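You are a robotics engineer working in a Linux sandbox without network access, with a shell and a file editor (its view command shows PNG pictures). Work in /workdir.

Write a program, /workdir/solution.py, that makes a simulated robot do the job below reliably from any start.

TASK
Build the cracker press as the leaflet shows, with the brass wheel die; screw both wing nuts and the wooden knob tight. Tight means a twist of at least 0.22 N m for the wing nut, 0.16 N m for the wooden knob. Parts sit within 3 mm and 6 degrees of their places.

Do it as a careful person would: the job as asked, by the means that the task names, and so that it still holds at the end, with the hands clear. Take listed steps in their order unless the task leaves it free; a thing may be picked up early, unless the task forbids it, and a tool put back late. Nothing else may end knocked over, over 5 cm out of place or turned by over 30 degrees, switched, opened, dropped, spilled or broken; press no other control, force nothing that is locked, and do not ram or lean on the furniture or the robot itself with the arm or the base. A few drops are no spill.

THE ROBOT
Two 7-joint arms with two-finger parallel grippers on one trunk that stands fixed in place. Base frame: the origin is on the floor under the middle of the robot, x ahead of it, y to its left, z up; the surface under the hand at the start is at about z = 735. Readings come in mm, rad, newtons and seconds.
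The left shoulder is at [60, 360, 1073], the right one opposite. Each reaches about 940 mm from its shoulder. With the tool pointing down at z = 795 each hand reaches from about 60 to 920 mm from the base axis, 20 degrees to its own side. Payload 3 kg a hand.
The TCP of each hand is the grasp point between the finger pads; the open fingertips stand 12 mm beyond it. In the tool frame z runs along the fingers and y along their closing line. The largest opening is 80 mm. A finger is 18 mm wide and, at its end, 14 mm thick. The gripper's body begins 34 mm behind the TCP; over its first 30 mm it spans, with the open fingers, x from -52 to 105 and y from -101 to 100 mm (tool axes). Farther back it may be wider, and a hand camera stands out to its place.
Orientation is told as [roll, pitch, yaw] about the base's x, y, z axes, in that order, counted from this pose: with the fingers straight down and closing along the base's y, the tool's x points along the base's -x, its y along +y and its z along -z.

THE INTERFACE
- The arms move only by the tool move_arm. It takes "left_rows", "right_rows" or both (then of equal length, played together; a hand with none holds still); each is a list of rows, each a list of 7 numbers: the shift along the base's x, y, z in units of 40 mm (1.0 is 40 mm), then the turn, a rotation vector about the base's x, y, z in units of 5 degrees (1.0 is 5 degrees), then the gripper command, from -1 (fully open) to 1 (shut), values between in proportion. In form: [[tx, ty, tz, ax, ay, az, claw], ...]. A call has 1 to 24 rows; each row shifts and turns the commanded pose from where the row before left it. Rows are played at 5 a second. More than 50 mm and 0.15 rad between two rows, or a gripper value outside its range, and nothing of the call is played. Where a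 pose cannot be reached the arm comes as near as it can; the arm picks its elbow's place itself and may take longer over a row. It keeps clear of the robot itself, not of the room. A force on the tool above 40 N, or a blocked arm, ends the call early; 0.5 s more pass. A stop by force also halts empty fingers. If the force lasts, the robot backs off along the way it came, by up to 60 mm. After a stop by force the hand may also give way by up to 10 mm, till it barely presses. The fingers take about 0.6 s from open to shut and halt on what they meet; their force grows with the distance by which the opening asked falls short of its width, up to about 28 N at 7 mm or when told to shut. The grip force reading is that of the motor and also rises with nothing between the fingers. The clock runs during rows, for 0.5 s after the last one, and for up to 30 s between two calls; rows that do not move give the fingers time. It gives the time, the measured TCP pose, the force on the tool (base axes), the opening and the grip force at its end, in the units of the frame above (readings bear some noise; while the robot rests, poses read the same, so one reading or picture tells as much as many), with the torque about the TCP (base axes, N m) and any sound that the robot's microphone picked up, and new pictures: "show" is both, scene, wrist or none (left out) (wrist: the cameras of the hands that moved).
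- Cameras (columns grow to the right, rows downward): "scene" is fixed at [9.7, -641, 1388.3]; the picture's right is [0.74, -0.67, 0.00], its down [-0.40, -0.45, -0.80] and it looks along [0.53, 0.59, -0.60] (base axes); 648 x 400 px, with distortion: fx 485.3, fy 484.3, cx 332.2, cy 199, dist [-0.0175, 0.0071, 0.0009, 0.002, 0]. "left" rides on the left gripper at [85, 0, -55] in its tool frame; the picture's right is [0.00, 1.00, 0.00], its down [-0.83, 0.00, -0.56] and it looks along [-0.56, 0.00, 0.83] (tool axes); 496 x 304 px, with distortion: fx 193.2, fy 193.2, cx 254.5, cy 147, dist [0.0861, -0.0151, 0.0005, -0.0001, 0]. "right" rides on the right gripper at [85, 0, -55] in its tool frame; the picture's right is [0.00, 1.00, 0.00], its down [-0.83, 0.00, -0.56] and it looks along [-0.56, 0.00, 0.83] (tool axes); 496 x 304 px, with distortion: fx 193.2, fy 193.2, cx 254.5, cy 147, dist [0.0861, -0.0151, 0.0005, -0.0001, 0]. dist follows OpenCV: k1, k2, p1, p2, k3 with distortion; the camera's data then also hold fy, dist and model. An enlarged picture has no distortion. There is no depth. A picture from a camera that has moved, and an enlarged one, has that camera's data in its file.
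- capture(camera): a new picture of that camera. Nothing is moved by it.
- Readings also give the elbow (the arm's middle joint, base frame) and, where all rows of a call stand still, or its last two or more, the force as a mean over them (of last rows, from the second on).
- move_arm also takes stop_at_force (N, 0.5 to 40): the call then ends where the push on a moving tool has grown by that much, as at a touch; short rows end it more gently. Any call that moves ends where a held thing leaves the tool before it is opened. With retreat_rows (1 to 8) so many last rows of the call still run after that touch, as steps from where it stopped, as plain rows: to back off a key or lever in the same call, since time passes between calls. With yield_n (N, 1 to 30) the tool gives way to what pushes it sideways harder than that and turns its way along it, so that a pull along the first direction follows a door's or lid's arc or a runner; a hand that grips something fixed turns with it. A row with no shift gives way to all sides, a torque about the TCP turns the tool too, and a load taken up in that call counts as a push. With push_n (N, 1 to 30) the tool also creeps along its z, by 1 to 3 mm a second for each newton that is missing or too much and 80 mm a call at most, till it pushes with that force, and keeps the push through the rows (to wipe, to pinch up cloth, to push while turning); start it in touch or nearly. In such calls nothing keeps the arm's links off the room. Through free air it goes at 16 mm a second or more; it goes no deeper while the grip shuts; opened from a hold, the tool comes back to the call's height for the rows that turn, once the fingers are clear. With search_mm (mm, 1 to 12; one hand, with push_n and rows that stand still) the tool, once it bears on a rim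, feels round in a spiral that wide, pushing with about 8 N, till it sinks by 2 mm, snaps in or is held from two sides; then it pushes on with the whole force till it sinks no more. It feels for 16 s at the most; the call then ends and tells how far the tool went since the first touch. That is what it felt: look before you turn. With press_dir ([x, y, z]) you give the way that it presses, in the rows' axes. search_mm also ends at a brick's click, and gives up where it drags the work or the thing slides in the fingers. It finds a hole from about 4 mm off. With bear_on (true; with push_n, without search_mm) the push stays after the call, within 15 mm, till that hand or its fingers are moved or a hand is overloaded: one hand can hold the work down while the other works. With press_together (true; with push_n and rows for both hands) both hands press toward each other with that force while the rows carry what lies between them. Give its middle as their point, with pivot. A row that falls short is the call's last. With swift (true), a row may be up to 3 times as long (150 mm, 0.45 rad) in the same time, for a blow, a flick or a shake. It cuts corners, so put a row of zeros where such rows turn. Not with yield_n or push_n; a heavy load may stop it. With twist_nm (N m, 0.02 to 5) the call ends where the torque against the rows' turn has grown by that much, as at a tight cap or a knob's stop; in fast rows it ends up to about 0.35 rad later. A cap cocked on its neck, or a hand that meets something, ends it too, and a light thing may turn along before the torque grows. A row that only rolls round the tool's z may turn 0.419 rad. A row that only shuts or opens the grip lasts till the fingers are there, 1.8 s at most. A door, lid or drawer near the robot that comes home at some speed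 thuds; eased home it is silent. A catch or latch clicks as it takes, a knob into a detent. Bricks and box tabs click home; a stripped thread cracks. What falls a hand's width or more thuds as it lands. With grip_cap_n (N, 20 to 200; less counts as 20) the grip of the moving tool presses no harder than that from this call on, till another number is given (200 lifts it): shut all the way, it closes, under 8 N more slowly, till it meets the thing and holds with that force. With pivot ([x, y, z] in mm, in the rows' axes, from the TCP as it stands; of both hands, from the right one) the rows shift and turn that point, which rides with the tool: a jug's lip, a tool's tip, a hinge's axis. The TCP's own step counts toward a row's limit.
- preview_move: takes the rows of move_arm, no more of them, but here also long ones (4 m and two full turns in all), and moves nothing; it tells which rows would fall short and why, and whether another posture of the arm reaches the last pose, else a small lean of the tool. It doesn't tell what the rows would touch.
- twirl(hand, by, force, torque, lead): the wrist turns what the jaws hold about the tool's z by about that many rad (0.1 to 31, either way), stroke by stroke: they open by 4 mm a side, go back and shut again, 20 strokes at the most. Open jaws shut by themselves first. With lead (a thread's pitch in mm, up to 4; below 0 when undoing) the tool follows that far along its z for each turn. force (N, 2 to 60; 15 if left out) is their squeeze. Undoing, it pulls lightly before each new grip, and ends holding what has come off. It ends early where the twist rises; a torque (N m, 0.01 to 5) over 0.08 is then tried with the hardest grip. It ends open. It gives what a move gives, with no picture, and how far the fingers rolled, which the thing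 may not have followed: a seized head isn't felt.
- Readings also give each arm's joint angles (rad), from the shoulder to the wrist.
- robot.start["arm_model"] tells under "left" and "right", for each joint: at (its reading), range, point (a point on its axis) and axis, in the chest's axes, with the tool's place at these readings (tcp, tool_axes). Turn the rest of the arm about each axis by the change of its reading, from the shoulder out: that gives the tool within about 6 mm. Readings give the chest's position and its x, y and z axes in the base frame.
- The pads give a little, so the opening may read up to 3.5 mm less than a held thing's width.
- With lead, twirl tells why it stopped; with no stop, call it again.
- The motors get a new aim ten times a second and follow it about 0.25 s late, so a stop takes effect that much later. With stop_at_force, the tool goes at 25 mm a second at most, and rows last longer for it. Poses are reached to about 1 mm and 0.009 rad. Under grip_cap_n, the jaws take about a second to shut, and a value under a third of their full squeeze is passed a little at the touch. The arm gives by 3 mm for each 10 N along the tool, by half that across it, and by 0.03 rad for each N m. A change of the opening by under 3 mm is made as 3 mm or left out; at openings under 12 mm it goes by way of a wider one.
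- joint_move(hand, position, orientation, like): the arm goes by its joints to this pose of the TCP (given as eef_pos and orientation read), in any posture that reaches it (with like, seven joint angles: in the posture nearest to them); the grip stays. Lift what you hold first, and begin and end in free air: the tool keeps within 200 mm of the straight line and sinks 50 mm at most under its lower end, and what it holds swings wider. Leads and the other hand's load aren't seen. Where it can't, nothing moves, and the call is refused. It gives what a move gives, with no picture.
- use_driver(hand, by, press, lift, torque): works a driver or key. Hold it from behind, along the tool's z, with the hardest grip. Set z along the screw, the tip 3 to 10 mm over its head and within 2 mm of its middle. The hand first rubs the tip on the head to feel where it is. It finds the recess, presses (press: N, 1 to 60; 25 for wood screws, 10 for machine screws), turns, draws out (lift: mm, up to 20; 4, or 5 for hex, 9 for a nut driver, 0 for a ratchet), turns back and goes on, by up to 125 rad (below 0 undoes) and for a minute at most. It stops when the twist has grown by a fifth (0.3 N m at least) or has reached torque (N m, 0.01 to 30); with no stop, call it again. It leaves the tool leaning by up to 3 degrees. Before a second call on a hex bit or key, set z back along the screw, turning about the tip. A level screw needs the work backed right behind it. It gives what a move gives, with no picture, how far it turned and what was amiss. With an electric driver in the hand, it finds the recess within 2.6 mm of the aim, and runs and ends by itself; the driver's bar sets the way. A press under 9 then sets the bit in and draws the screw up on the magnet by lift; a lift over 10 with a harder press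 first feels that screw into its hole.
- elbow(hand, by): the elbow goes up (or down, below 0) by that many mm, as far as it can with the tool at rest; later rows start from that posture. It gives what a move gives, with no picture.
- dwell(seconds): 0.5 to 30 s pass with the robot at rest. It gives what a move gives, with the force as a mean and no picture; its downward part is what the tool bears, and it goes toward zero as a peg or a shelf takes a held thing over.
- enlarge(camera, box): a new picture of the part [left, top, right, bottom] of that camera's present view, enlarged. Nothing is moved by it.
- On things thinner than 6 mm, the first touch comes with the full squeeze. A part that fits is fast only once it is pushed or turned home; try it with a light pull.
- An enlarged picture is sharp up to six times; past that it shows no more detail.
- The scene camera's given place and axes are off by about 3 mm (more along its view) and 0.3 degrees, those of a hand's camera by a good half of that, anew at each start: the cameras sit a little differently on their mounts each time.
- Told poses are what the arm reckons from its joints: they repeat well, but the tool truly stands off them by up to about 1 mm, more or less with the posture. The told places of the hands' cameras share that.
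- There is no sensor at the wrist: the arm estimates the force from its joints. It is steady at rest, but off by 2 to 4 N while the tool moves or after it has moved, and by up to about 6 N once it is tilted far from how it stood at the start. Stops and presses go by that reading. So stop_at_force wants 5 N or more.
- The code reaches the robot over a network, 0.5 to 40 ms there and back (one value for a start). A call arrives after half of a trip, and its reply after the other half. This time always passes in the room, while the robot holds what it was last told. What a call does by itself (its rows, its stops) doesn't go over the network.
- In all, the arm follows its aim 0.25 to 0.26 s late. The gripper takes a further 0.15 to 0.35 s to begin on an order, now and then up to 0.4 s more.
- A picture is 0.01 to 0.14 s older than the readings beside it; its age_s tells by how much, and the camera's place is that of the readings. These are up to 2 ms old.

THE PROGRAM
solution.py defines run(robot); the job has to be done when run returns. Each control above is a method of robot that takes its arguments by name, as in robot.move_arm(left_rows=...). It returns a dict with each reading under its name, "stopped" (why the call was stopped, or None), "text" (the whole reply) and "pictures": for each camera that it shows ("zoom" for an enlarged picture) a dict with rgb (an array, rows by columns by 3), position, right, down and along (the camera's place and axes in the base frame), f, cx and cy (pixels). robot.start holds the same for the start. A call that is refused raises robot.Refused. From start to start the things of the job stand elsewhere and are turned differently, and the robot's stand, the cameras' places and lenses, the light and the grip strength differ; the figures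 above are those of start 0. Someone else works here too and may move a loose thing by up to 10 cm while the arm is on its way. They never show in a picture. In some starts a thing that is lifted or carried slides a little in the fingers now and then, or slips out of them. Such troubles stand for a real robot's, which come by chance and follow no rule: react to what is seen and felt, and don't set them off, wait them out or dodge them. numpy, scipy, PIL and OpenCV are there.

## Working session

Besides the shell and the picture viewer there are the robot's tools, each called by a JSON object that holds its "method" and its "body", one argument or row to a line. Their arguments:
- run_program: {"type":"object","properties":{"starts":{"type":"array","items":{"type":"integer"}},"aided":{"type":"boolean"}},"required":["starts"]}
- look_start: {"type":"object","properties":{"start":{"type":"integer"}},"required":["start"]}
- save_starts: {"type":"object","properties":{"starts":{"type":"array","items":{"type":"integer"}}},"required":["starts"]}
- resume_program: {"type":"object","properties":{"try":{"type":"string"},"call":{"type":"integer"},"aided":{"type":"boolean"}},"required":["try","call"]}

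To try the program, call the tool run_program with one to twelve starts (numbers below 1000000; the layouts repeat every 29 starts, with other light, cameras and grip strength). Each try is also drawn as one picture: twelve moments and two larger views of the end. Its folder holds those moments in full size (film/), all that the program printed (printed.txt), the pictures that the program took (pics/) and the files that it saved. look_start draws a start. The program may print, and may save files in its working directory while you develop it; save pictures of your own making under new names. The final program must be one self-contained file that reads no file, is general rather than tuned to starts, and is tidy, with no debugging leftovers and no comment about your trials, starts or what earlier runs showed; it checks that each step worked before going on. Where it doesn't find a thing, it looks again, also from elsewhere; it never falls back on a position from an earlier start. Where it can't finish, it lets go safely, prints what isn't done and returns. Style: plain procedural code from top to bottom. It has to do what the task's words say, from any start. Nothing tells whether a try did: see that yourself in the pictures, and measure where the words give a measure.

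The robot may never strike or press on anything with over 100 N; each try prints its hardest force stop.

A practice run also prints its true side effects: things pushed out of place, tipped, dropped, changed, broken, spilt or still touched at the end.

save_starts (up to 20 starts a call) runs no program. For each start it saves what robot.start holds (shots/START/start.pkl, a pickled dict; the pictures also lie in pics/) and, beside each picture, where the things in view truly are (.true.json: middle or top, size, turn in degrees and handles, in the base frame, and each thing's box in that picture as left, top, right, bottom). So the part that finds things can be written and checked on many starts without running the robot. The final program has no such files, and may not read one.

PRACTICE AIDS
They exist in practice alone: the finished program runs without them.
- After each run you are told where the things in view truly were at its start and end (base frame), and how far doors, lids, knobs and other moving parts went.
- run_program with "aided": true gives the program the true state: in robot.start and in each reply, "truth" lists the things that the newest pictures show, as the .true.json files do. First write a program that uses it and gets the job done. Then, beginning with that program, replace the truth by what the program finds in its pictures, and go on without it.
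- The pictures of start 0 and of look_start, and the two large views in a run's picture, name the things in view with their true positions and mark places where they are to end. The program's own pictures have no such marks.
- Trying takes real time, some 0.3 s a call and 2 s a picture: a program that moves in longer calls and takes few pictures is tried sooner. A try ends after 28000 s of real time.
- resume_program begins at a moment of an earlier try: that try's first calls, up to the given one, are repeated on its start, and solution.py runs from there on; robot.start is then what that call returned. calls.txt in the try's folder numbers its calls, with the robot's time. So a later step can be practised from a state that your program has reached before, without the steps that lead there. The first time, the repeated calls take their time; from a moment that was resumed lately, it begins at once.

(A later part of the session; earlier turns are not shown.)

{"method": "run_program", "body": {
  "starts": [20,21,22,23,24,25,26,27]
}}

```text
start 20: the program ran to its end; ended at 1058 s after 622 calls; force stops 0; side effects: none; picture: runs/042_start20/film.png
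truly, at the start (base frame, mm): press base middle [654.0, 57.0, 830.0], turned -38.0 degrees; steel drip dish middle [587.0, 258.0, 750.0], turned -168.0 degrees; short black spacer middle [652.0, 234.0, 764.0], turned -93.0 degrees; long white spacer middle [700.0, 255.0, 786.0], turned -90.0 degrees; short black spacer middle [553.0, 325.0, 764.0], turned 130.0 degrees; long white spacer middle [760.0, 255.0, 786.0], turned -90.0 degrees; die holder middle [635.0, 375.0, 761.0], turned -90.0 degrees; red top plate middle [786.0, 345.0, 752.0], turned 153.0 degrees; brass wheel die middle [617.0, -230.0, 752.0], turned -77.0 degrees; press barrel middle [676.0, -122.0, 781.0], turned -61.0 degrees; plunger middle [681.0, -211.0, 811.0], turned -79.0 degrees; blue stop ring middle [578.0, -342.0, 748.0], turned 173.0 degrees; wing nut middle [701.0, -297.0, 749.0], turned 102.0 degrees; wing nut middle [558.0, -242.0, 749.0], turned 165.0 degrees; wooden knob middle [644.0, -304.0, 761.0], turned -77.0 degrees; steel ribbon die middle [599.0, -154.0, 752.0], turned -77.0 degrees
truly, at the end (base frame, mm): press base middle [654.0, 57.0, 830.0], turned -39.0 degrees; steel drip dish middle [654.0, 58.0, 762.0], turned -173.0 degrees; short black spacer middle [610.0, 92.0, 776.0], turned -11.0 degrees; long white spacer middle [698.0, 22.0, 852.0], turned -109.0 degrees; short black spacer middle [697.0, 22.0, 776.0], turned 107.0 degrees; long white spacer middle [610.0, 92.0, 852.0], turned -104.0 degrees; die holder middle [654.0, 57.0, 811.0], turned -39.0 degrees; red top plate middle [654.0, 56.0, 903.0], turned 141.0 degrees; plunger middle [653.0, 57.0, 887.0], turned -128.0 degrees; blue stop ring middle [654.0, 57.0, 916.0], turned 159.0 degrees;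 wing nut middle [610.0, 92.0, 920.0], turned 133.0 degrees; wing nut middle [698.0, 22.0, 920.0], turned 127.0 degrees; wooden knob middle [653.0, 57.0, 965.0], turned 44.0 degrees; press parts tray middle [655.0, 340.0, 747.0], turned -90.0 degrees
top plate: the top plate slipped out of the fingers

start 21: the program ran to its end; ended at 1174 s after 696 calls; force stops 0; side effects: none; picture: runs/042_start21/film.png
truly, at the start (base frame, mm): press base middle [690.0, 6.0, 830.0], turned -164.0 degrees; steel drip dish middle [662.0, 201.0, 750.0], turned -69.0 degrees; short black spacer middle [558.0, 195.0, 764.0], turned 14.0 degrees; long white spacer middle [730.0, 204.0, 786.0], turned -91.0 degrees; short black spacer middle [591.0, 277.0, 764.0], turned -28.0 degrees; long white spacer middle [790.0, 203.0, 786.0], turned -91.0 degrees; die holder middle [711.0, 323.0, 761.0], turned 52.0 degrees; red top plate middle [872.0, 291.0, 747.0], turned -164.0 degrees; brass wheel die middle [672.0, -275.0, 752.0], turned -97.0 degrees; press barrel middle [772.0, -232.0, 781.0], turned 174.0 degrees; plunger middle [608.0, -169.0, 811.0], turned -117.0 degrees; blue stop ring middle [595.0, -365.0, 748.0], turned 23.0 degrees; wing nut middle [766.0, -342.0, 749.0], turned 178.0 degrees; wing nut middle [721.0, -384.0, 749.0], turned -106.0 degrees; wooden knob middle [593.0, -292.0, 761.0], turned 59.0 degrees; press parts tray middle [686.0, 290.0, 747.0], turned -91.0 degrees
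truly, at the end (base frame, mm): press base middle [675.0, 3.0, 830.0], turned -164.0 degrees; steel drip dish middle [675.0, 4.0, 762.0], turned -159.0 degrees; short black spacer middle [621.0, -11.0, 776.0], turned -6.0 degrees; long white spacer middle [621.0, -12.0, 852.0], turned -155.0 degrees; short black spacer middle [729.0, 18.0, 776.0], turned -46.0 degrees; long white spacer middle [729.0, 18.0, 852.0], turned -155.0 degrees; die holder middle [674.0, 3.0, 811.0], turned 16.0 degrees; red top plate middle [674.0, 3.0, 903.0], turned 16.0 degrees; press barrel middle [675.0, 3.0, 857.0], turned 179.0 degrees; plunger middle [675.0, 4.0, 887.0], turned -73.0 degrees; blue stop ring middle [675.0, 3.0, 916.0], turned 14.0 degrees; wing nut middle [729.0, 18.0, 920.0], turned -54.0 degrees; wing nut middle [621.0, -12.0, 920.0], turned -51.0 degrees; wooden knob middle [675.0, 4.0, 965.0], turned 175.0 degrees
nut: the nut slipped out of the fingers
nut: the nut slipped out of the fingers
nut: the nut slipped out of the fingers

start 22: the program ran to its end; ended at 1694 s after 860 calls; force stops 0; side effects: none; picture: runs/042_start22/film.png
truly, at the start (base frame, mm): press base middle [565.0, 49.0, 830.0], turned -54.0 degrees; steel drip dish middle [500.0, 325.0, 750.0], turned 6.0 degrees; short black spacer middle [602.0, 226.0, 764.0], turned -22.0 degrees; long white spacer middle [649.0, 253.0, 786.0], turned -89.0 degrees; short black spacer middle [793.0, 355.0, 758.0], turned 96.0 degrees; long white spacer middle [709.0, 254.0, 786.0], turned -89.0 degrees; die holder middle [583.0, 372.0, 761.0], turned -89.0 degrees; red top plate middle [682.0, 374.0, 755.0], turned -89.0 degrees; brass wheel die middle [562.0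, -249.0, 752.0], turned -76.0 degrees; press barrel middle [640.0, -152.0, 781.0], turned -76.0 degrees; plunger middle [652.0, -270.0, 811.0], turned -16.0 degrees; blue stop ring middle [509.0, -319.0, 748.0], turned -148.0 degrees; wing nut middle [619.0, -210.0, 749.0], turned -9.0 degrees; wing nut middle [476.0, -217.0, 749.0], turned -59.0 degrees; wooden knob middle [591.0, -322.0, 761.0], turned -76.0 degrees; press parts tray middle [603.0, 338.0, 747.0], turned -89.0 degrees
truly, at the end (base frame, mm): press base middle [565.0, 49.0, 830.0], turned -54.0 degrees; short black spacer middle [598.0, 4.0, 776.0], turned 29.0 degrees; die holder middle [566.0, 49.0, 811.0], turned -54.0 degrees; red top plate middle [566.0, 49.0, 903.0], turned -55.0 degrees; plunger middle [565.0, 49.0, 887.0], turned 37.0 degrees; blue stop ring middle [566.0, 48.0, 916.0], turned -112.0 degrees; wing nut middle [532.0, 94.0, 920.0], turned 130.0 degrees; wooden knob middle [565.0, 49.0, 965.0], turned 50.0 degrees; press parts tray middle [603.0, 338.0, 747.0], turned -89.0 degrees; press fittings tray middle [581.0, -244.0, 741.0], turned -76.0 degrees
black spacer: the black spacer slipped out of the fingers
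black spacer: the black spacer is not between the fingers
black spacer: the black spacer slipped out of the fingers
nut: the nut is not between the fingers
nut: row 1 steps farther than a row can; nothing moved

start 23: the program ran to its end; ended at 994 s after 602 calls; force stops 0; side effects: none; picture: runs/042_start23/film.png
truly, at the start (base frame, mm): press base middle [665.0, -10.0, 830.0], turned -110.0 degrees; steel drip dish middle [600.0, 188.0, 750.0], turned -83.0 degrees; short black spacer middle [581.0, 352.0, 764.0], turned 0.0 degrees; long white spacer middle [730.0, 194.0, 786.0], turned -83.0 degrees; short black spacer middle [691.0, 194.0, 764.0], turned 53.0 degrees; long white spacer middle [790.0, 202.0, 786.0], turned -83.0 degrees; die holder middle [651.0, 306.0, 761.0], turned -83.0 degrees; red top plate middle [803.0, 311.0, 752.0], turned 64.0 degrees; brass wheel die middle [646.0, -287.0, 752.0], turned -80.0 degrees; press barrel middle [723.0, -178.0, 781.0], turned -131.0 degrees; plunger middle [746.0, -274.0, 811.0], turned -80.0 degrees; blue stop ring middle [733.0, -363.0, 748.0], turned -175.0 degrees; wing nut middle [558.0, -267.0, 749.0], turned -1.0 degrees; wing nut middle [553.0, -314.0, 749.0], turned -19.0 degrees; wooden knob middle [599.0, -386.0, 761.0], turned -98.0 degrees; steel ribbon die middle [633.0, -210.0, 752.0], turned -80.0 degrees
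truly, at the end (base frame, mm): press base middle [665.0, -10.0, 830.0], turned -110.0 degrees; steel drip dish middle [664.0, -10.0, 762.0], turned -38.0 degrees; short black spacer middle [645.0, -63.0, 776.0], turned -35.0 degrees; long white spacer middle [646.0, -63.0, 852.0], turned -102.0 degrees; long white spacer middle [684.0, 43.0, 852.0], turned -103.0 degrees; die holder middle [665.0, -11.0, 811.0], turned -110.0 degrees; red top plate middle [665.0, -11.0, 903.0], turned 70.0 degrees; press barrel middle [666.0, -11.0, 857.0], turned -87.0 degrees; plunger middle [666.0, -11.0, 887.0], turned -19.0 degrees; blue stop ring middle [666.0, -11.0, 916.0], turned 175.0 degrees; wing nut middle [646.0, -63.0, 920.0], turned -53.0 degrees; wing nut middle [684.0, 42.0, 920.0], turned -50.0 degrees; wooden knob middle [666.0, -11.0, 965.0], turned 28.0 degrees; press fittings tray middle [666.0, -283.0, 741.0], turned -80.0 degrees

start 24: the program ran to its end; ended at 1223 s after 691 calls; force stops 0; side effects: none; picture: runs/042_start24/film.png
truly, at the start (base frame, mm): press base middle [668.0, -160.0, 830.0], turned 67.0 degrees; steel drip dish middle [603.0, 48.0, 750.0], turned -90.0 degrees; short black spacer middle [562.0, 131.0, 764.0], turned 4.0 degrees; long white spacer middle [733.0, 38.0, 786.0], turned -90.0 degrees; short black spacer middle [656.0, 58.0, 764.0], turned 146.0 degrees; long white spacer middle [793.0, 38.0, 786.0], turned -90.0 degrees; die holder middle [668.0, 158.0, 761.0], turned -90.0 degrees; red top plate middle [796.0, 138.0, 754.0], turned 149.0 degrees; brass wheel die middle [682.0, -424.0, 752.0], turned -88.0 degrees; press barrel middle [742.0, -356.0, 781.0], turned 87.0 degrees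; plunger middle [782.0, -426.0, 811.0], turned -89.0 degrees; blue stop ring middle [605.0, -442.0, 748.0], turned 121.0 degrees; wing nut middle [552.0, -502.0, 743.0], turned -16.0 degrees; wing nut middle [588.0, -350.0, 749.0], turned 167.0 degrees; wooden knob middle [723.0, -497.0, 761.0], turned -98.0 degrees; steel ribbon die middle [679.0, -346.0, 752.0], turned -88.0 degrees
truly, at the end (base frame, mm): press base middle [629.0, -119.0, 830.0], turned 68.0 degrees; steel drip dish middle [630.0, -119.0, 762.0], turned -42.0 degrees; short black spacer middle [609.0, -171.0, 776.0], turned -17.0 degrees; long white spacer middle [609.0, -171.0, 852.0], turned -106.0 degrees; short black spacer middle [650.0, -67.0, 776.0], turned 129.0 degrees; long white spacer middle [650.0, -67.0, 852.0], turned -118.0 degrees; die holder middle [630.0, -119.0, 811.0], turned -112.0 degrees; red top plate middle [630.0, -119.0, 903.0], turned 68.0 degrees; press barrel middle [630.0, -120.0, 857.0], turned 49.0 degrees; plunger middle [630.0, -119.0, 887.0], turned -20.0 degrees; blue stop ring middle [630.0, -120.0, 916.0], turned 154.0 degrees; wing nut middle [650.0, -67.0, 920.0], turned 133.0 degrees; wing nut middle [609.0, -171.0, 920.0], turned 115.0 degrees; wooden knob middle [630.0, -119.0, 965.0], turned 27.0 degrees; press fittings tray middle [701.0, -423.0, 741.0], turned -88.0 degrees; steel ribbon die middle [680.0, -346.0, 752.0], turned -88.0 degrees
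holder: the holder slipped out of the fingers
nut: the nut is not between the fingers
nut: the nut is not between the fingers
nut: the nut slipped out of the fingers

start 25: the program ran to its end; ended at 1065 s after 612 calls; force stops 0; side effects: none; picture: runs/042_start25/film.png
truly, at the start (base frame, mm): press base middle [684.0, -48.0, 830.0], turned -71.0 degrees; steel drip dish middle [561.0, 153.0, 750.0], turned 15.0 degrees; short black spacer middle [490.0, 315.0, 758.0], turned -92.0 degrees; long white spacer middle [709.0, 153.0, 786.0], turned -92.0 degrees; short black spacer middle [566.0, 282.0, 764.0], turned -8.0 degrees; long white spacer middle [769.0, 151.0, 786.0], turned -92.0 degrees; die holder middle [649.0, 275.0, 761.0], turned -92.0 degrees; red top plate middle [813.0, 260.0, 750.0], turned -26.0 degrees; brass wheel die middle [640.0, -346.0, 752.0], turned -84.0 degrees; press barrel middle [730.0, -303.0, 781.0], turned -12.0 degrees; plunger middle [721.0, -386.0, 811.0], turned -2.0 degrees; blue stop ring middle [561.0, -260.0, 748.0], turned 150.0 degrees; wing nut middle [547.0, -388.0, 749.0], turned 166.0 degrees; wing nut middle [515.0, -188.0, 743.0], turned 3.0 degrees; wooden knob middle [615.0, -417.0, 761.0], turned 97.0 degrees; steel ribbon die middle [633.0, -268.0, 752.0], turned -84.0 degrees
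truly, at the end (base frame, mm): press base middle [659.0, -44.0, 830.0], turned -73.0 degrees; steel drip dish middle [659.0, -44.0, 762.0], turned 2.0 degrees; short black spacer middle [676.0, -97.0, 776.0], turned -125.0 degrees; long white spacer middle [675.0, -96.0, 852.0], turned -104.0 degrees; short black spacer middle [642.0, 9.0, 776.0], turned -36.0 degrees; long white spacer middle [642.0, 10.0, 852.0], turned -135.0 degrees; die holder middle [660.0, -44.0, 811.0], turned -73.0 degrees; red top plate middle [660.0, -44.0, 903.0], turned -73.0 degrees; press barrel middle [660.0, -44.0, 857.0], turned 14.0 degrees; plunger middle [659.0, -43.0, 887.0], turned 18.0 degrees; blue stop ring middle [660.0, -44.0, 916.0], turned 127.0 degrees; wing nut middle [676.0, -97.0, 920.0], turned 118.0 degrees; wing nut middle [642.0, 10.0, 920.0], turned 127.0 degrees; wooden knob middle [659.0, -43.0, 965.0], turned -139.0 degrees; yellow t-shirt middle [699.0, 686.0, 770.0], its own corners (two of the hem, then the upper outer ends) [[724.0, 626.0, 736.0], [676.0, 677.0, 736.0], [710.0, 792.0, 736.0], [738.0, 710.0, 736.0]], the middle of its top edge [721.0, 702.0, 812.0], 17% lying open; press fittings tray middle [660.0, -344.0, 741.0], turned -84.0 degrees
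nut: the nut slipped out of the fingers

start 26: the program ran to its end; ended at 1712 s after 560 calls; force stops 0; side effects: none; picture: runs/042_start26/film.png
truly, at the start (base frame, mm): press base middle [568.0, -100.0, 830.0], turned -38.0 degrees; steel drip dish middle [791.0, 186.0, 744.0], turned -1.0 degrees; short black spacer middle [502.0, 239.0, 764.0], turned 137.0 degrees; long white spacer middle [650.0, 105.0, 786.0], turned -90.0 degrees; short black spacer middle [502.0, 118.0, 764.0], turned 14.0 degrees; long white spacer middle [710.0, 105.0, 786.0], turned -90.0 degrees; die holder middle [585.0, 225.0, 761.0], turned -90.0 degrees; red top plate middle [685.0, 225.0, 755.0], turned -90.0 degrees; brass wheel die middle [563.0, -353.0, 752.0], turned -91.0 degrees; press barrel middle [476.0, -282.0, 781.0], turned 3.0 degrees; plunger middle [658.0, -403.0, 811.0], turned 66.0 degrees; blue stop ring middle [484.0, -427.0, 748.0], turned -91.0 degrees; wing nut middle [621.0, -460.0, 749.0], turned -86.0 degrees; wing nut middle [485.0, -347.0, 751.0], turned -91.0 degrees; wooden knob middle [544.0, -459.0, 761.0], turned -69.0 degrees; steel ribbon die middle [564.0, -275.0, 752.0], turned -91.0 degrees
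truly, at the end (base frame, mm): press base middle [568.0, -100.0, 830.0], turned -38.0 degrees; steel drip dish middle [791.0, 186.0, 744.0], turned -1.0 degrees; short black spacer middle [488.0, 269.0, 750.0], turned -155.0 degrees; long white spacer middle [650.0, 105.0, 786.0], turned -90.0 degrees; short black spacer middle [613.0, -134.0, 776.0], turned 1.0 degrees; long white spacer middle [710.0, 105.0, 786.0], turned -90.0 degrees; die holder middle [585.0, 225.0, 761.0], turned -90.0 degrees; red top plate middle [685.0, 225.0, 755.0], turned -90.0 degrees; brass wheel die middle [563.0, -353.0, 752.0], turned -91.0 degrees; press barrel middle [476.0, -282.0, 781.0], turned 3.0 degrees; plunger middle [658.0, -403.0, 811.0], turned 66.0 degrees; blue stop ring middle [484.0, -427.0, 748.0], turned -91.0 degrees; wing nut middle [621.0, -460.0, 749.0], turned -86.0 degrees; wing nut middle [485.0, -347.0, 751.0], turned -91.0 degrees; wooden knob middle [544.0, -459.0, 761.0], turned -69.0 degrees; yellow t-shirt middle [649.0, 636.0, 770.0], its own corners (two of the hem, then the upper outer ends) [[674.0, 576.0, 736.0], [626.0, 627.0, 736.0], [660.0, 742.0, 736.0], [688.0, 660.0, 736.0]], the middle of its top edge [671.0, 652.0, 812.0], 17% lying open
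black spacer: the black spacer slipped out of the fingers
black spacer: the black spacer cannot be taken
black spacer: the black spacer cannot be taken
black spacer: the black spacer cannot be taken
black spacer: the black spacer cannot be taken
black spacer: the black spacer cannot be taken
black spacer: the black spacer cannot be taken
black spacer: the black spacer cannot be taken
black spacer: the black spacer cannot be taken
black spacer: the black spacer cannot be taken
black spacer: the black spacer cannot be taken
black spacer: the black spacer cannot be taken
black spacer: the black spacer cannot be taken
NOT DONE 1

start 27: the program ran to its end; ended at 1024 s after 598 calls; force stops 1, the hardest at 40 N; side effects: none; picture: runs/042_start27/film.png
truly, at the start (base frame, mm): press base middle [572.0, -51.0, 830.0], turned 27.0 degrees; steel drip dish middle [503.0, 200.0, 750.0], turned -91.0 degrees; short black spacer middle [639.0, 341.0, 764.0], turned 169.0 degrees; long white spacer middle [650.0, 155.0, 786.0], turned -90.0 degrees; short black spacer middle [510.0, 260.0, 764.0], turned -90.0 degrees; long white spacer middle [710.0, 155.0, 786.0], turned -90.0 degrees; die holder middle [585.0, 275.0, 761.0], turned -90.0 degrees; red top plate middle [777.0, 243.0, 748.0], turned 153.0 degrees; brass wheel die middle [596.0, -326.0, 752.0], turned -91.0 degrees; press barrel middle [684.0, -239.0, 781.0], turned 174.0 degrees; plunger middle [682.0, -381.0, 811.0], turned 175.0 degrees; blue stop ring middle [511.0, -380.0, 748.0], turned 106.0 degrees; wing nut middle [541.0, -232.0, 749.0], turned -180.0 degrees; wing nut middle [428.0, -104.0, 743.0], turned 118.0 degrees; wooden knob middle [605.0, -404.0, 761.0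], turned -91.0 degrees; steel ribbon die middle [598.0, -248.0, 752.0], turned -91.0 degrees
truly, at the end (base frame, mm): press base middle [572.0, -51.0, 830.0], turned 28.0 degrees; steel drip dish middle [572.0, -52.0, 762.0], turned -53.0 degrees; short black spacer middle [622.0, -25.0, 776.0], turned 137.0 degrees; long white spacer middle [523.0, -78.0, 852.0], turned -137.0 degrees; short black spacer middle [523.0, -77.0, 776.0], turned -121.0 degrees; long white spacer middle [622.0, -25.0, 852.0], turned -138.0 degrees; die holder middle [572.0, -51.0, 811.0], turned -152.0 degrees; red top plate middle [573.0, -51.0, 903.0], turned 27.0 degrees; press barrel middle [573.0, -51.0, 857.0], turned -168.0 degrees; plunger middle [573.0, -51.0, 887.0], turned -150.0 degrees; blue stop ring middle [572.0, -51.0, 916.0], turned 164.0 degrees; wing nut middle [523.0, -77.0, 920.0], turned -52.0 degrees; wing nut middle [622.0, -25.0, 920.0], turned 136.0 degrees; wooden knob middle [573.0, -51.0, 965.0], turned 38.0 degrees; yellow t-shirt middle [649.0, 686.0, 770.0], its own corners (two of the hem, then the upper outer ends) [[673.0, 626.0, 736.0], [626.0, 677.0, 736.0], [660.0, 792.0, 736.0], [688.0, 711.0, 736.0]], the middle of its top edge [670.0, 702.0, 812.0], 17% lying open; press fittings tray middle [616.0, -327.0, 741.0], turned -91.0 degrees
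```

```bash
cd /workdir && cat dev/ctx.sh && grep -n "PRINT\|checkpoint" runs/042_start26/log.txt | head -40; sed -n 1,5p runs/042_start26/log.txt
```

```text
#!/bin/sh
# ctx.sh run from to [kind]: moves and prints between two call numbers; last fit of each series of one kind
cd /workdir/runs; awk -F'[][ ]' -v a=$2 -v b=$3 '$2>=a&&$2<=b' $1*/log.txt | awk -v k="${4:-NONE}" '/fit#/{ if($0 ~ "fit#[0-9]+ " k){ s=$0; sub(/.* s0/,"0",s); s=s+0; if(last==""||s>=best){last=$0;best=s} }; next} {if(last)print last; last=""; print}' | sed 's/np.float64//g; s/{.stop_at_force.: /{/; s/F \[[^]]*\] Mz[-0-9.]* //' | cut -c1-${5:-150}
34:[20 17s] ==== checkpoint stock real 137
35:[20 17s] ==== checkpoint base real 137
58:[30 63s] PRINT black spacer: the black spacer slipped out of the fingers
152:[60 110s] ==== checkpoint 0 real 236
155:[60 110s] PRINT black spacer: the black spacer cannot be taken
542:[133 319s] PRINT black spacer: the black spacer cannot be taken
923:[205 551s] PRINT black spacer: the black spacer cannot be taken
1120:[239 657s] PRINT black spacer: the black spacer cannot be taken
1172:[247 690s] PRINT black spacer: the black spacer cannot be taken
1221:[253 708s] PRINT black spacer: the black spacer cannot be taken
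1601:[324 939s] PRINT black spacer: the black spacer cannot be taken
1652:[331 958s] PRINT black spacer: the black spacer cannot be taken
2034:[402 1182s] PRINT black spacer: the black spacer cannot be taken
2419:[474 1430s] PRINT black spacer: the black spacer cannot be taken
2801:[546 1666s] PRINT black spacer: the black spacer cannot be taken
2887:[559 1700s] PRINT black spacer: the black spacer cannot be taken
2888:[559 1700s] PRINT NOT DONE 1
2889:[559 1700s] ==== checkpoint fail real 2871
[1 2s]    mv l 9 (429.4 300.2 1039.8 y0.3 t12.0) w80.0 F [0.2 1.6 1.8] Mz0.05 q7 10 q16,-21,-8   
[3 2s] fit#0 fingers [2] (1.0 0.6 -1.9 h0.0 t0.0) moved [ 4.   0.6 -1.9] s0.96 
[3 2s] fit#1 fingers [2] (1.0 0.6 -1.9 h0.0 t0.0) moved [ 1.   0.6 -1.9] s0.96 
[3 2s] fit#2 fingers [2] (1.0 0.6 -1.9 h0.0 t0.0) moved [-2.   0.6 -1.9] s0.96 
[5 4s]    mv r 4 (430.2 -299.6 1040.4 y-0.0 t11.8) w80.0 F [-1.7 -0.4  1.4] Mz-0.11 q7 6 q4,-21,4   
```

```bash
cd /workdir/dev && cat p3_motion.py p4_look.py p5_take.py
```

```text
# ---------------------------------------------------------------- the arms

SHOULDERS = {'left': np.array([60.0, 360.0, 1073.0]), 'right': np.array([60.0, -360.0, 1073.0])}
MID_ROLL = {'left': -45.0, 'right': 45.0}
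FULL_STRETCH, FOLDED = 706.0, 250.0
PLAIN_POSTURE = [-0.42, -0.42, 0.0, 2.6, 0.0, 0.95, -0.42]  # the joints of a parked arm
TWISTED = 35.0
FINGERTIP = 12.5
TOUCH = 7.0
# The hand behind the fingers as columns in the tool's frame: x0, x1, y0, y1 and the z of their front.
HAND_BODY = [(-21, 21, -102, 102, -34), (-29, 29, -102, 102, -50), (-53, 0, -16, 16, -43), (72, 106, -13, 13, -44),
             (0, 72, -13, 13, -60), (-44, 44, -18, 18, -105), (-38, 38, -88, 88, -110)]
FOREARM_RADIUS = 54.0


class Setback(Exception):
    """A step did not go as it should."""


def lost(thing, why):
    """Notes that a thing has to be sought anew. Gives the setback to raise."""
    thing['lost'] = True
    return Setback(f'the {thing["kind"]} {why}')


def tcp(hand):
    pose = shift(*now.reading[hand + '_eef_pos'])
    pose[:3, :3] = Rotation.from_euler('xyz', now.reading[hand + '_orientation']).as_matrix()
    return pose @ DOWN


def opening(hand):
    return now.reading[hand + '_gripper_width']


def yaw_of(tool):
    return np.degrees(np.arctan2(-tool[0, 1], tool[1, 1]))


def bearing(hand, tool):
    x, y = tool[:2, 3] - SHOULDERS[hand][:2]
    return np.degrees(np.arctan2(y, x))


def roll_of(hand, tool):
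    """How far the last joint is from the middle of its range, which spans 164 degrees either way."""
    return wrap(yaw_of(tool) - bearing(hand, tool) - MID_ROLL[hand])


def arm_frame(hand, tool):
    """The tool's frame, turned about its z so that its x points to the shoulder's side."""
    x, y, _ = apply(inverse(tool), SHOULDERS[hand])
    return tool @ turn('z', np.degrees(np.arctan2(y, x)))


def wrist(hand, tool):
    return apply(arm_frame(hand, tool), (88, 0, -207))


def stretch(hand, tool):
    return np.linalg.norm(wrist(hand, tool) - SHOULDERS[hand])


def forearm(hand, tool):
    """The middles of balls that cover the wrist and the forearm, which bulges toward the other arm."""
    joint, inward = wrist(hand, tool), -np.sign(SHOULDERS[hand][1]) * arm_frame(hand, tool)[:3, 1]
    rising = unit(unit(SHOULDERS[hand] - joint) + (0, 0, 0.2))
    return np.array([joint + s * inward + t * rising for s in (0, 45, 90) for t in (0, 60, 120)])


def hand_columns(shut, wide):
    """The columns of the whole hand, with its fingers anywhere between two openings."""
    finger = [(-9, 9, 0, 14, FINGERTIP - 1), (-10, 10, 3, 19, -4), (-10.5, 10.5, 9, 25, -13)]
    spans = [(x0, x1, *sorted((s * (shut / 2 + y0), s * (wide / 2 + y1))), z)
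             for x0, x1, y0, y1, z in finger for s in SIDES]
    return np.array(spans + HAND_BODY)


def gap_to(columns, points):
    x0, x1, y0, y1, front = columns.T[..., None]
    x, y, z = points.T
    beyond = np.array([np.maximum(x0 - x, x - x1), np.maximum(y0 - y, y - y1), z - front])
    return (np.linalg.norm(np.maximum(beyond, 0), axis=0) + np.minimum(beyond.max(0), 0)).min(initial=99)


def clearance(hand, tool, columns, points):
    """The room between points and a hand that comes to a pose along its fingers, with its wrist and forearm."""
    local, balls = apply(inverse(tool), points[points[:, 2] > tool[2, 3] - 90]), forearm(hand, tool)
    return min(gap_to(columns, local[(np.abs(local[:, :2]) < 125).all(1) & (local[:, 2] < 30)]),
               cdist(balls, points[points[:, 2] > balls[:, 2].min() - 80]).min(initial=999) - FOREARM_RADIUS)


def corners_of(columns):
    return np.array([(x, y, z) for x0, x1, y0, y1, z in columns for x in (x0, x1) for y in np.linspace(y0, y1, 5)])


def clears_floor(tool, columns, floor=None):
    """Whether the fingers stay just over a floor, or over what lies under them, and the rest of the hand a bit more."""
    corners = corners_of(columns)
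    points = apply(tool, corners)
    return (points[:, 2] > (floor_at(points) if floor is None else floor) + np.where(corners[:, 2] > -30, 0.8, 4)).all()


def way(hand, start, goal, step):
    """Poses from start to goal, at most step apart, that keep the last joint within its range."""
    spin = roll_of(hand, goal) - roll_of(hand, start) + wrap(bearing(hand, goal) - bearing(hand, start))
    swing = Rotation.from_matrix((turn('z', -spin) @ goal @ inverse(start))[:3, :3]).as_rotvec()
    stride = goal[:3, 3] - start[:3, 3]
    count = int(max(np.linalg.norm(stride) / step, np.hypot(spin, np.degrees(np.linalg.norm(swing))) / 7.5)) + 1
    poses = []
    for t in np.arange(1, count + 1) / count:
        poses.append(shift(*start[:3, 3] + t * stride) @ turn('z', t * spin))
        poses[-1][:3, :3] = poses[-1][:3, :3] @ Rotation.from_rotvec(t * swing).as_matrix() @ start[:3, :3]
    return poses


def blend(a, b, share):
    """The pose that lies a share of the way from a to b."""
    swing = Rotation.from_matrix(b[:3, :3] @ a[:3, :3].T).as_rotvec()
    pose = shift(*a[:3, 3] + share * (b - a)[:3, 3])
    pose[:3, :3] = Rotation.from_rotvec(share * swing).as_matrix() @ a[:3, :3]
    return pose


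def rows_through(hand, poses):
    rows = []
    for a, b in zip([now.aim[hand]] + poses, poses):
        spin = Rotation.from_matrix(b[:3, :3] @ a[:3, :3].T).as_rotvec(degrees=True)
        rows.append([*map(float, (b - a)[:3, 3] / 40), *map(float, spin / 5), now.claw[hand]])
    return rows


def follow_load(hand):
    """Notes where the thing in a hand now is, and whether it is still between the fingers."""
    thing = now.held.get(hand)
    if thing:
        thing['pose'] = tcp(hand) @ thing['in hand']
        if opening(hand) < thing['width'] - 4:
            del now.held[hand]
            raise lost(thing, 'slipped out of the fingers')


def play(hand, poses, **options):
    """Takes the tool through poses, a row each. Tells why it was stopped, if it was. The arm lands a little off at
    random, so its aim is taken to lie between where it was sent and where it stands."""
    for k in range(0, len(poses), 24):
        rows, goal = rows_through(hand, poses[k:k + 24]), poses[k:k + 24][-1]
        now.reading = now.robot.move_arm(**{hand + '_rows': rows}, **options)
        stopped = now.reading['stopped']
        miss = np.linalg.norm((tcp(hand) - goal)[:3, 3])
        if miss > 12 and not stopped and 'push_n' not in options:
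            stopped = 'the pose is out of its reach'
            now.unreached[hand].append(poses[-1])
        now.aim[hand] = blend(goal, tcp(hand), 1.0 if stopped or miss > 4 or 'push_n' in options else 0.4)
        follow_load(hand)
        if stopped:
            return stopped
    return None


def move(hand, *goals, step=12.0):
    """Goes straight from goal to goal through free air and comes to rest."""
    poses = [pose for a, b in zip((now.aim[hand],) + goals, goals) for pose in way(hand, a, b, step)]
    stopped = play(hand, poses + poses[-1:])
    if stopped:
        raise Setback(f'the {hand} hand was stopped: {stopped}')


def feel(hand, goal, step=4.0, force=TOUCH):
    """Goes down toward a goal until the tool touches something. Gives the height that is left."""
    play(hand, way(hand, now.aim[hand], goal, step), stop_at_force=force)
    return tcp(hand)[2, 3] - goal[2, 3]


def claw_for(width):
    return float(np.clip(1 - width / 40, -1, 1))


def set_fingers(hand, width):
    now.claw[hand] = claw_for(width)
    play(hand, [now.aim[hand]])


def obstacles(*but):
    """Points on all that stands on the table."""
    return points_of(things_but(*but, *now.held.values()))


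def within_reach(hand, tool):
    """A pose, drawn toward the shoulder if the arm cannot reach it."""
    while stretch(hand, tool) > FULL_STRETCH:
        tool = shift(*4 * unit(SHOULDERS[hand][:2] - tool[:2, 3])) @ tool
    return tool


def travel(hand, goal):
    """Rises, crosses over all that stands on the table and stops over a goal."""
    body = corners_of(hand_columns(0, 80))
    if hand in now.held:
        body = np.vstack([body, apply(now.held[hand]['in hand'], SHAPES[now.held[hand]['kind']]['skin'])])
    tall = obstacles()
    tall = tall[tall[:, 2] > TABLE + 150]
    skyline = np.full((130, 160), TABLE + 150, np.float32)
    np.maximum.at(skyline, tuple((tall[:, :2] / 10 + (0, 80)).astype(int).T), tall[:, 2])
    skyline = cv2.dilate(skyline, np.ones((7, 7), np.uint8))
    start = now.aim[hand]
    poses = [start] + way(hand, start, goal, 40)
    needed = []
    for pose in poses:
        points = np.vstack([apply(pose, body), forearm(hand, pose) - (0, 0, FOREARM_RADIUS)])
        under = skyline[tuple(np.clip(points[:, :2] / 10 + (0, 80), 0, (129, 159)).astype(int).T)]
        needed.append(pose[2, 3] + (under + 16 - points[:, 2]).max())
    needed[0], needed[-1] = max(needed[0], start[2, 3]), max(needed[-1], goal[2, 3])
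    order = np.arange(len(poses))
    heights = (np.array(needed) - 22 * np.maximum(np.abs(order - order[:, None]) - 1, 0)).max(1)
    poses = [within_reach(hand, at_height(pose, z)) for pose, z in zip(poses, heights)]
    stopped = play(hand, way(hand, start, poses[0], 25) + poses[1:] + poses[-1:])
    if stopped:
        raise Setback(f'the {hand} hand was stopped: {stopped}')


def twist_of(hand):
    """How far an upper arm is turned about itself. It drifts as the arm works, which eats up the joints' ranges."""
    return abs(np.degrees(now.reading[hand + '_joint angles'][2]))


def park(hand):
    """Takes a hand out of the other's way, and its arm back to a plain posture."""
    side = np.sign(SHOULDERS[hand][1])
    goal = shift(420, side * 520, 1030) @ DOWN
    if np.linalg.norm((tcp(hand) - goal)[:3, 3]) > 30:
        travel(hand, goal)
    if twist_of(hand) > 15:
        with suppress(now.robot.Refused):
            now.reading = now.robot.joint_move(hand=hand, position=goal[:3, 3].tolist(), orientation=[0, 0, 0],
                                               like=PLAIN_POSTURE)
        now.aim[hand] = tcp(hand)
        follow_load(hand)


def make_room(hand):
    """Parks the other hand, and this one too if its arm has twisted."""
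    park(HANDS[hand == 'left'])
    if twist_of(hand) > TWISTED:
        park(hand)


# ---------------------------------------------------------------- looking

# Where the left hand looks from, and its pitch; the right hand mirrors it.
SURVEY = [(430, 300, 12), (520, 170, 15), (610, 390, 15), (720, 220, 12)]
SECOND_SURVEY = [(720, 380, 12), (640, 170, 12), (540, 380, 10), (400, 180, 8)]
# What is on the table, in the order in which it is sought, and how far above the table it usually rests.
INVENTORY = [('leaflet', 0), ('base', 0), ('left tray', 0), ('right tray', 0),
             ('ring', 4), ('die', 12), ('top plate', 8), ('holder', 12), ('knob', 4),
             ('white spacer', 6), ('white spacer', 6), ('plunger', 4), ('barrel', 4), ('spare die', 12), ('dish', 4),
             ('black spacer', 4), ('black spacer', 4), ('nut', 4), ('nut', 4)]
SURE = 0.2
MOUNT = shift(85, 0, -55) @ turn('y', -34.26) @ turn('z', 90)  # where a camera is meant to sit on its hand


def view_from(hand, picture):
    tool = tcp(hand)
    return make_view(picture, tool @ now.mount[hand], placed(fingers(opening(hand)), tool), now.wood[hand])


def wide_view(hand):
    return view_from(hand, now.robot.capture(camera=hand)['pictures'][hand])


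def close_view(hand, points, margin):
    """An enlarged view of points, with a margin in mm."""
    lens = now.lens[hand]
    local = apply(inverse(tcp(hand) @ now.mount[hand]), points)
    pixels = local[:, :2] / local[:, 2:] * lens['f'] + (lens['cx'], lens['cy'])
    centre, size = (pixels.max(0) + pixels.min(0)) / 2, np.array(lens['rgb'].shape[1::-1])
    share = np.clip(((np.ptp(pixels, axis=0) + 2 * margin * lens['f'] / local[:, 2].mean()) / size).max(), 0.2, 0.98)
    corner = np.clip(centre - share * size / 2, 0, (1 - share) * size)
    box = [int(v) for v in (*corner, *corner + share * size)]
    return view_from(hand, now.robot.enlarge(camera=hand, box=box)['pictures']['zoom'])


def past_load(view):
    """A view, just taken, without what the hands hold."""
    return masked(view, solids_of(now.held.values()), 2)


def wood_in(view):
    """The colour of the table in a view: that of the warmer half of its top, but for the warmest things on it."""
    points = np.array([(x, y, TABLE) for x in range(330, 700, 8) for y in range(-460, 461, 8)])
    colours = pick(view['rgb'], project(view, points[in_sight(view, points, [])])[0][None])[0] + 1
    order = np.argsort(colours[:, 0] / colours[:, 2])
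    return np.median(colours[order[int(0.5 * len(order)):int(0.85 * len(order))]], 0)


def calibrate(hand):
    """Takes a camera's colour cast from the table, and its true place on the hand from the fingers."""
    now.lens[hand] = now.robot.capture(camera=hand)['pictures'][hand]
    now.mount[hand], now.wood[hand] = MOUNT, WOOD
    now.wood[hand] = wood_in(view_from(hand, now.lens[hand]))
    picture = now.robot.enlarge(camera=hand, box=[100, 150, 410, 304])['pictures']['zoom']
    view = make_view(picture, MOUNT, [], now.wood[hand])
    tries = [fit(finger_shape(opening(hand)), shift(x=x), [view], [3, 3, 3, 0, 0, 0], 4) for x in (-3, 0, 3)]
    now.mount[hand] = inverse(best_of(tries)[0]) @ MOUNT


def survey(places):
    """Views of the whole table from both hands."""
    views = []
    for x, y, pitch in places:
        for hand, side in zip(HANDS, (1, -1)):
            goal = shift(x, side * y, 1040) @ turn('y', pitch) @ DOWN
            if hand not in now.held:
                now.claw[hand] = -1.0
                travel(hand, goal)
                if hand not in now.mount:
                    calibrate(hand)
                views.append(wide_view(hand))
    return views


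def rests_of(kind, level, leans=None):
    return [resting(kind, lean, TABLE + level) for lean in leans or ((0, 90) if kind == 'nut' else (0,))]


def area_for(kind):
    """Where to seek a kind of thing, as x0, x1, y0, y1: around the trays, once they are found."""
    trays = [thing['pose'][:2, 3] for thing in now.things if 'tray' in thing['kind']]
    if len(trays) < 2:
        return 290, 960, -560 * (kind != 'left tray'), 520 * (kind != 'right tray')
    x = np.mean(trays, 0)[0]
    return x - 200, x + 290, trays[1][1] - 220, trays[0][1] + 300


def square_around(pose, half):
    x, y = pose[:2, 3]
    return x - half, x + half, y - half, y + half


def take_stock():
    """Finds all things on the table, looking again from elsewhere if one is not plain to see."""
    views, more = survey(SURVEY), []
    for kind, level in INVENTORY:
        area, rests = area_for(kind), rests_of(kind, level)
        pose, score = find(kind, rests, views, area, things_but())
        if score < (SURE if 'tray' in kind else 0.33):
            more = more or survey(SECOND_SURVEY)
            pose, score = best_of([find(kind, rests, some, area, things_but()) for some in (views + more, more)])
        if score < SURE and kind in ('base', 'left tray', 'right tray'):
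            raise Setback(f'the {kind} is not to be found')
        now.things.append(dict(kind=kind, pose=shift(550, 0, TABLE) if pose is None else pose, level=level,
                               built=kind == 'base', lost=score < SURE / 2, misses=0, vain=0))


def things_but(*but):
    return [thing for thing in now.things if not thing['lost'] and not any(thing is other for other in but)]


def named(kind):
    return next(thing for thing in now.things if thing['kind'] == kind)


def screens(thing):
    """The solids that may hide a thing."""
    return solids_of([other for other in things_but(thing, *now.held.values())
                      if apart(other['pose'], thing['pose']) < 260 and 'tray' not in other['kind']])


def landmark():
    """The part by which the press is found: the base, until the top plate hides it."""
    return named('top plate' if named('top plate')['built'] else 'base')


def set_pose(thing, pose):
    """Notes where a thing is; the base and the top plate take the rest of the press along."""
    change = pose @ inverse(thing['pose'])
    for other in now.things:
        if other is thing or thing['kind'] in ('base', 'top plate') and thing['built'] and other['built']:
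            other['pose'] = change @ other['pose']


def spot(thing, views, thorough):
    """Finds a thing in the views where it was, or else where someone may have moved it; a thorough search allows for
    its having toppled. Tells its score."""
    kind, before = thing['kind'], thing['pose']
    pose, score = resettle(kind, before, views, 5, screens(thing))
    if score < 0.45:
        centre = shift(*middle(kind, before))
        known = [other for other in things_but(thing) if not (thing['built'] and other['built'])]
        rests = rests_of(kind, thing['level'], leans_of(kind) if thorough or tilt(before) > 45 else None)
        elsewhere, merit = find(kind, rests, views, square_around(centre, 180), known)
        if merit > max(0.33, score + 0.1) and apart(shift(*middle(kind, elsewhere)), centre) < 125:
            pose, score = elsewhere, merit
    if thing['built']:
        change = heading(pose) - heading(before)
        pose = at_height(upright(pose), before[2, 3]) @ turn('z', wrap(change, 180) - change)
    if score > 0.33 and np.abs(points_of([thing]) - apply(pose, SHAPES[kind]['skin'])).max() > 2.5:
        set_pose(thing, pose)
    return score


def check_around(thing, views):
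    """Finds a thing and its loose neighbours in the views. Tells its score, and whether all stand where they stood."""
    loose = [other for other in things_but(thing, *now.held.values()) if other['kind'] in GRIPS and not other['built']
             and apart(other['pose'], thing['pose']) < 200
             and share_seen(other['kind'], other['pose'], views, screens(other)) > 0.7]
    before = [other['pose'] for other in [thing] + loose]
    scores = [spot(other, views, other is thing) for other in [thing] + loose]
    return scores[0], all(apart(pose, other['pose']) < 8 for pose, other in zip(before, [thing] + loose))


# ---------------------------------------------------------------- taking

# How a thing is held: its width, how far above its foot the TCP is, the step between the fingers' possible headings.
GRIPS = {'black spacer': (18, 43, 5), 'white spacer': (18, 87, 5), 'dish': (57, 24, 5), 'holder': (57.5, 24, 5),
         'die': (48, 17.5, 5), 'barrel': (48, 75, 5), 'plunger': (9.5, 116, 90), 'top plate': (52, 17, 180),
         'nut': (17, 17, 180), 'ring': (30, 19, 5), 'knob': (48, 32, 5)}


def merit(hand, tool, columns, points, rise):
    """How well a tool pose suits an arm that comes down to it from rise above; at 0 or less it won't do. Nor will
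    one like those that the arm has twice failed to reach."""
    roll = abs(roll_of(hand, tool))
    reach = [stretch(hand, shift(z=z) @ tool) for z in (0, rise)]
    if roll > 135 or max(reach) > FULL_STRETCH or min(reach) < FOLDED or wrist(hand, tool)[2] < TABLE + 120:
        return -99.0
    if sum(apart(tool, pose) < 90 and np.abs(tool - pose)[:3, :3].max() < 0.4 for pose in now.unreached[hand]) > 1:
        return -99.0
    heights = (0,) if tilt(tool) > 165 else (0, 25, 60, 120)
    room = min(clearance(hand, shift(z=z) @ tool, columns, points) for z in heights)
    strain = roll / 500 + ramp(roll + 180 - tilt(tool), 125, 200) + ramp(reach[0], FULL_STRETCH - 25, FULL_STRETCH + 25)
    return min(room - 1, 12) / (1 + 2 * strain)


def near(points, pose, radius=330):
    return points[np.hypot(*(points[:, :2] - pose[:2, 3]).T) < radius]


def gape(width):
    return min(width + 13, 80)


def grip(hand, thing, grasp, width, cock=np.eye(4)):
    """Looks at a thing from above and from close by, and grips it. A grasp is the tool's pose in the thing's frame
    once the fingers are shut; they come to it turned by cock. Tells whether it holds the thing; it doesn't if things
    have been moved."""
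    kind, model, approach = thing['kind'], SHAPES[thing['kind']], grasp @ cock
    make_room(hand)
    now.claw[hand] = claw_for(gape(width))
    travel(hand, shift(z=60) @ thing['pose'] @ approach)
    views = [wide_view(hand)]
    from_afar, still = check_around(thing, views)
    if not still:
        return False
    top = apply(thing['pose'], model['skin'])[:, 2].max()
    move(hand, at_height(thing['pose'] @ approach, top + 38), step=16)
    views.append(close_view(hand, apply(thing['pose'], model['skin']), 10))
    pose = resettle(kind, thing['pose'], views, 4, screens(thing))[0]
    if resettle(kind, pose, views[1:], 2, screens(thing))[1] < 0.42:
        if from_afar > 0.45:
            return False
        raise lost(thing, 'is not where it was')
    before, thing['pose'], tool = thing['pose'] @ approach, pose, pose @ approach
    if np.abs(tool - before)[:3, :3].max() > 0.15:
        return False
    move(hand, at_height(tool, top + 18))
    reached = feel(hand, shift(z=-0.5) @ tool, 5) <= 3.5
    if reached:
        set_fingers(hand, 0)
    if not (reached and -5.5 < opening(hand) - width < 5):
        thing['misses'] += 1
        raise lost(thing, 'is not between the fingers')
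    thing['in hand'], thing['width'] = inverse(grasp), opening(hand)
    thing['in hand'][[0, 2], 3] = (inverse(tcp(hand)) @ pose)[[0, 2], 3]
    now.held[hand] = thing
    return True


def lift_off(hand):
    """Lifts the held thing, or puts it back and lets go if it is caught."""
    start = now.aim[hand]
    if play(hand, way(hand, start, shift(z=30) @ start, 8), stop_at_force=25):
        move(hand, start, step=4)
        raise Setback(f'the {let_go(hand)["kind"]} is caught')


def see_in_hand(hand, views):
    """Measures how a thing sits in the fingers, where it may have slid or swung. Tells the score."""
    thing, tool = now.held[hand], tcp(hand)
    model, pads = SHAPES[thing['kind']], tool @ shift(z=5)
    sideways = tilt(DOWN @ thing['in hand']) > 30
    freedom = [1.5, 0.3, 4, 0.5, 2, 0.5 if sideways else 3 * (model['period'] > 0)]
    pose, score = thing['pose'], 0.0
    guesses = [pose] + (look_alikes('nut', pose, views) if thing['kind'] == 'nut' else [])
    for slid, swung, guess in product(range(0, 31, 6), (0, -8, 8, -16, 16), guesses):
        if score < 0.65 or slid == swung == 0:
            first = pads @ shift(z=slid) @ turn('y', swung) @ inverse(pads) @ guess
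            other, merit = fit(model, first, views, freedom, 4, axes=tool, pivot=pads[:3, 3])
            if merit > 1.1 * score:
                pose, score = other, merit
    square = DOWN @ inverse(tool) @ pose
    thing['in hand'] = DOWN @ (upright(square) if tilt(square) < 1.5 else square)
    follow_load(hand)
    return score


def let_go(hand):
    thing = now.held.pop(hand)
    set_fingers(hand, opening(hand) + 12)
    return thing
```

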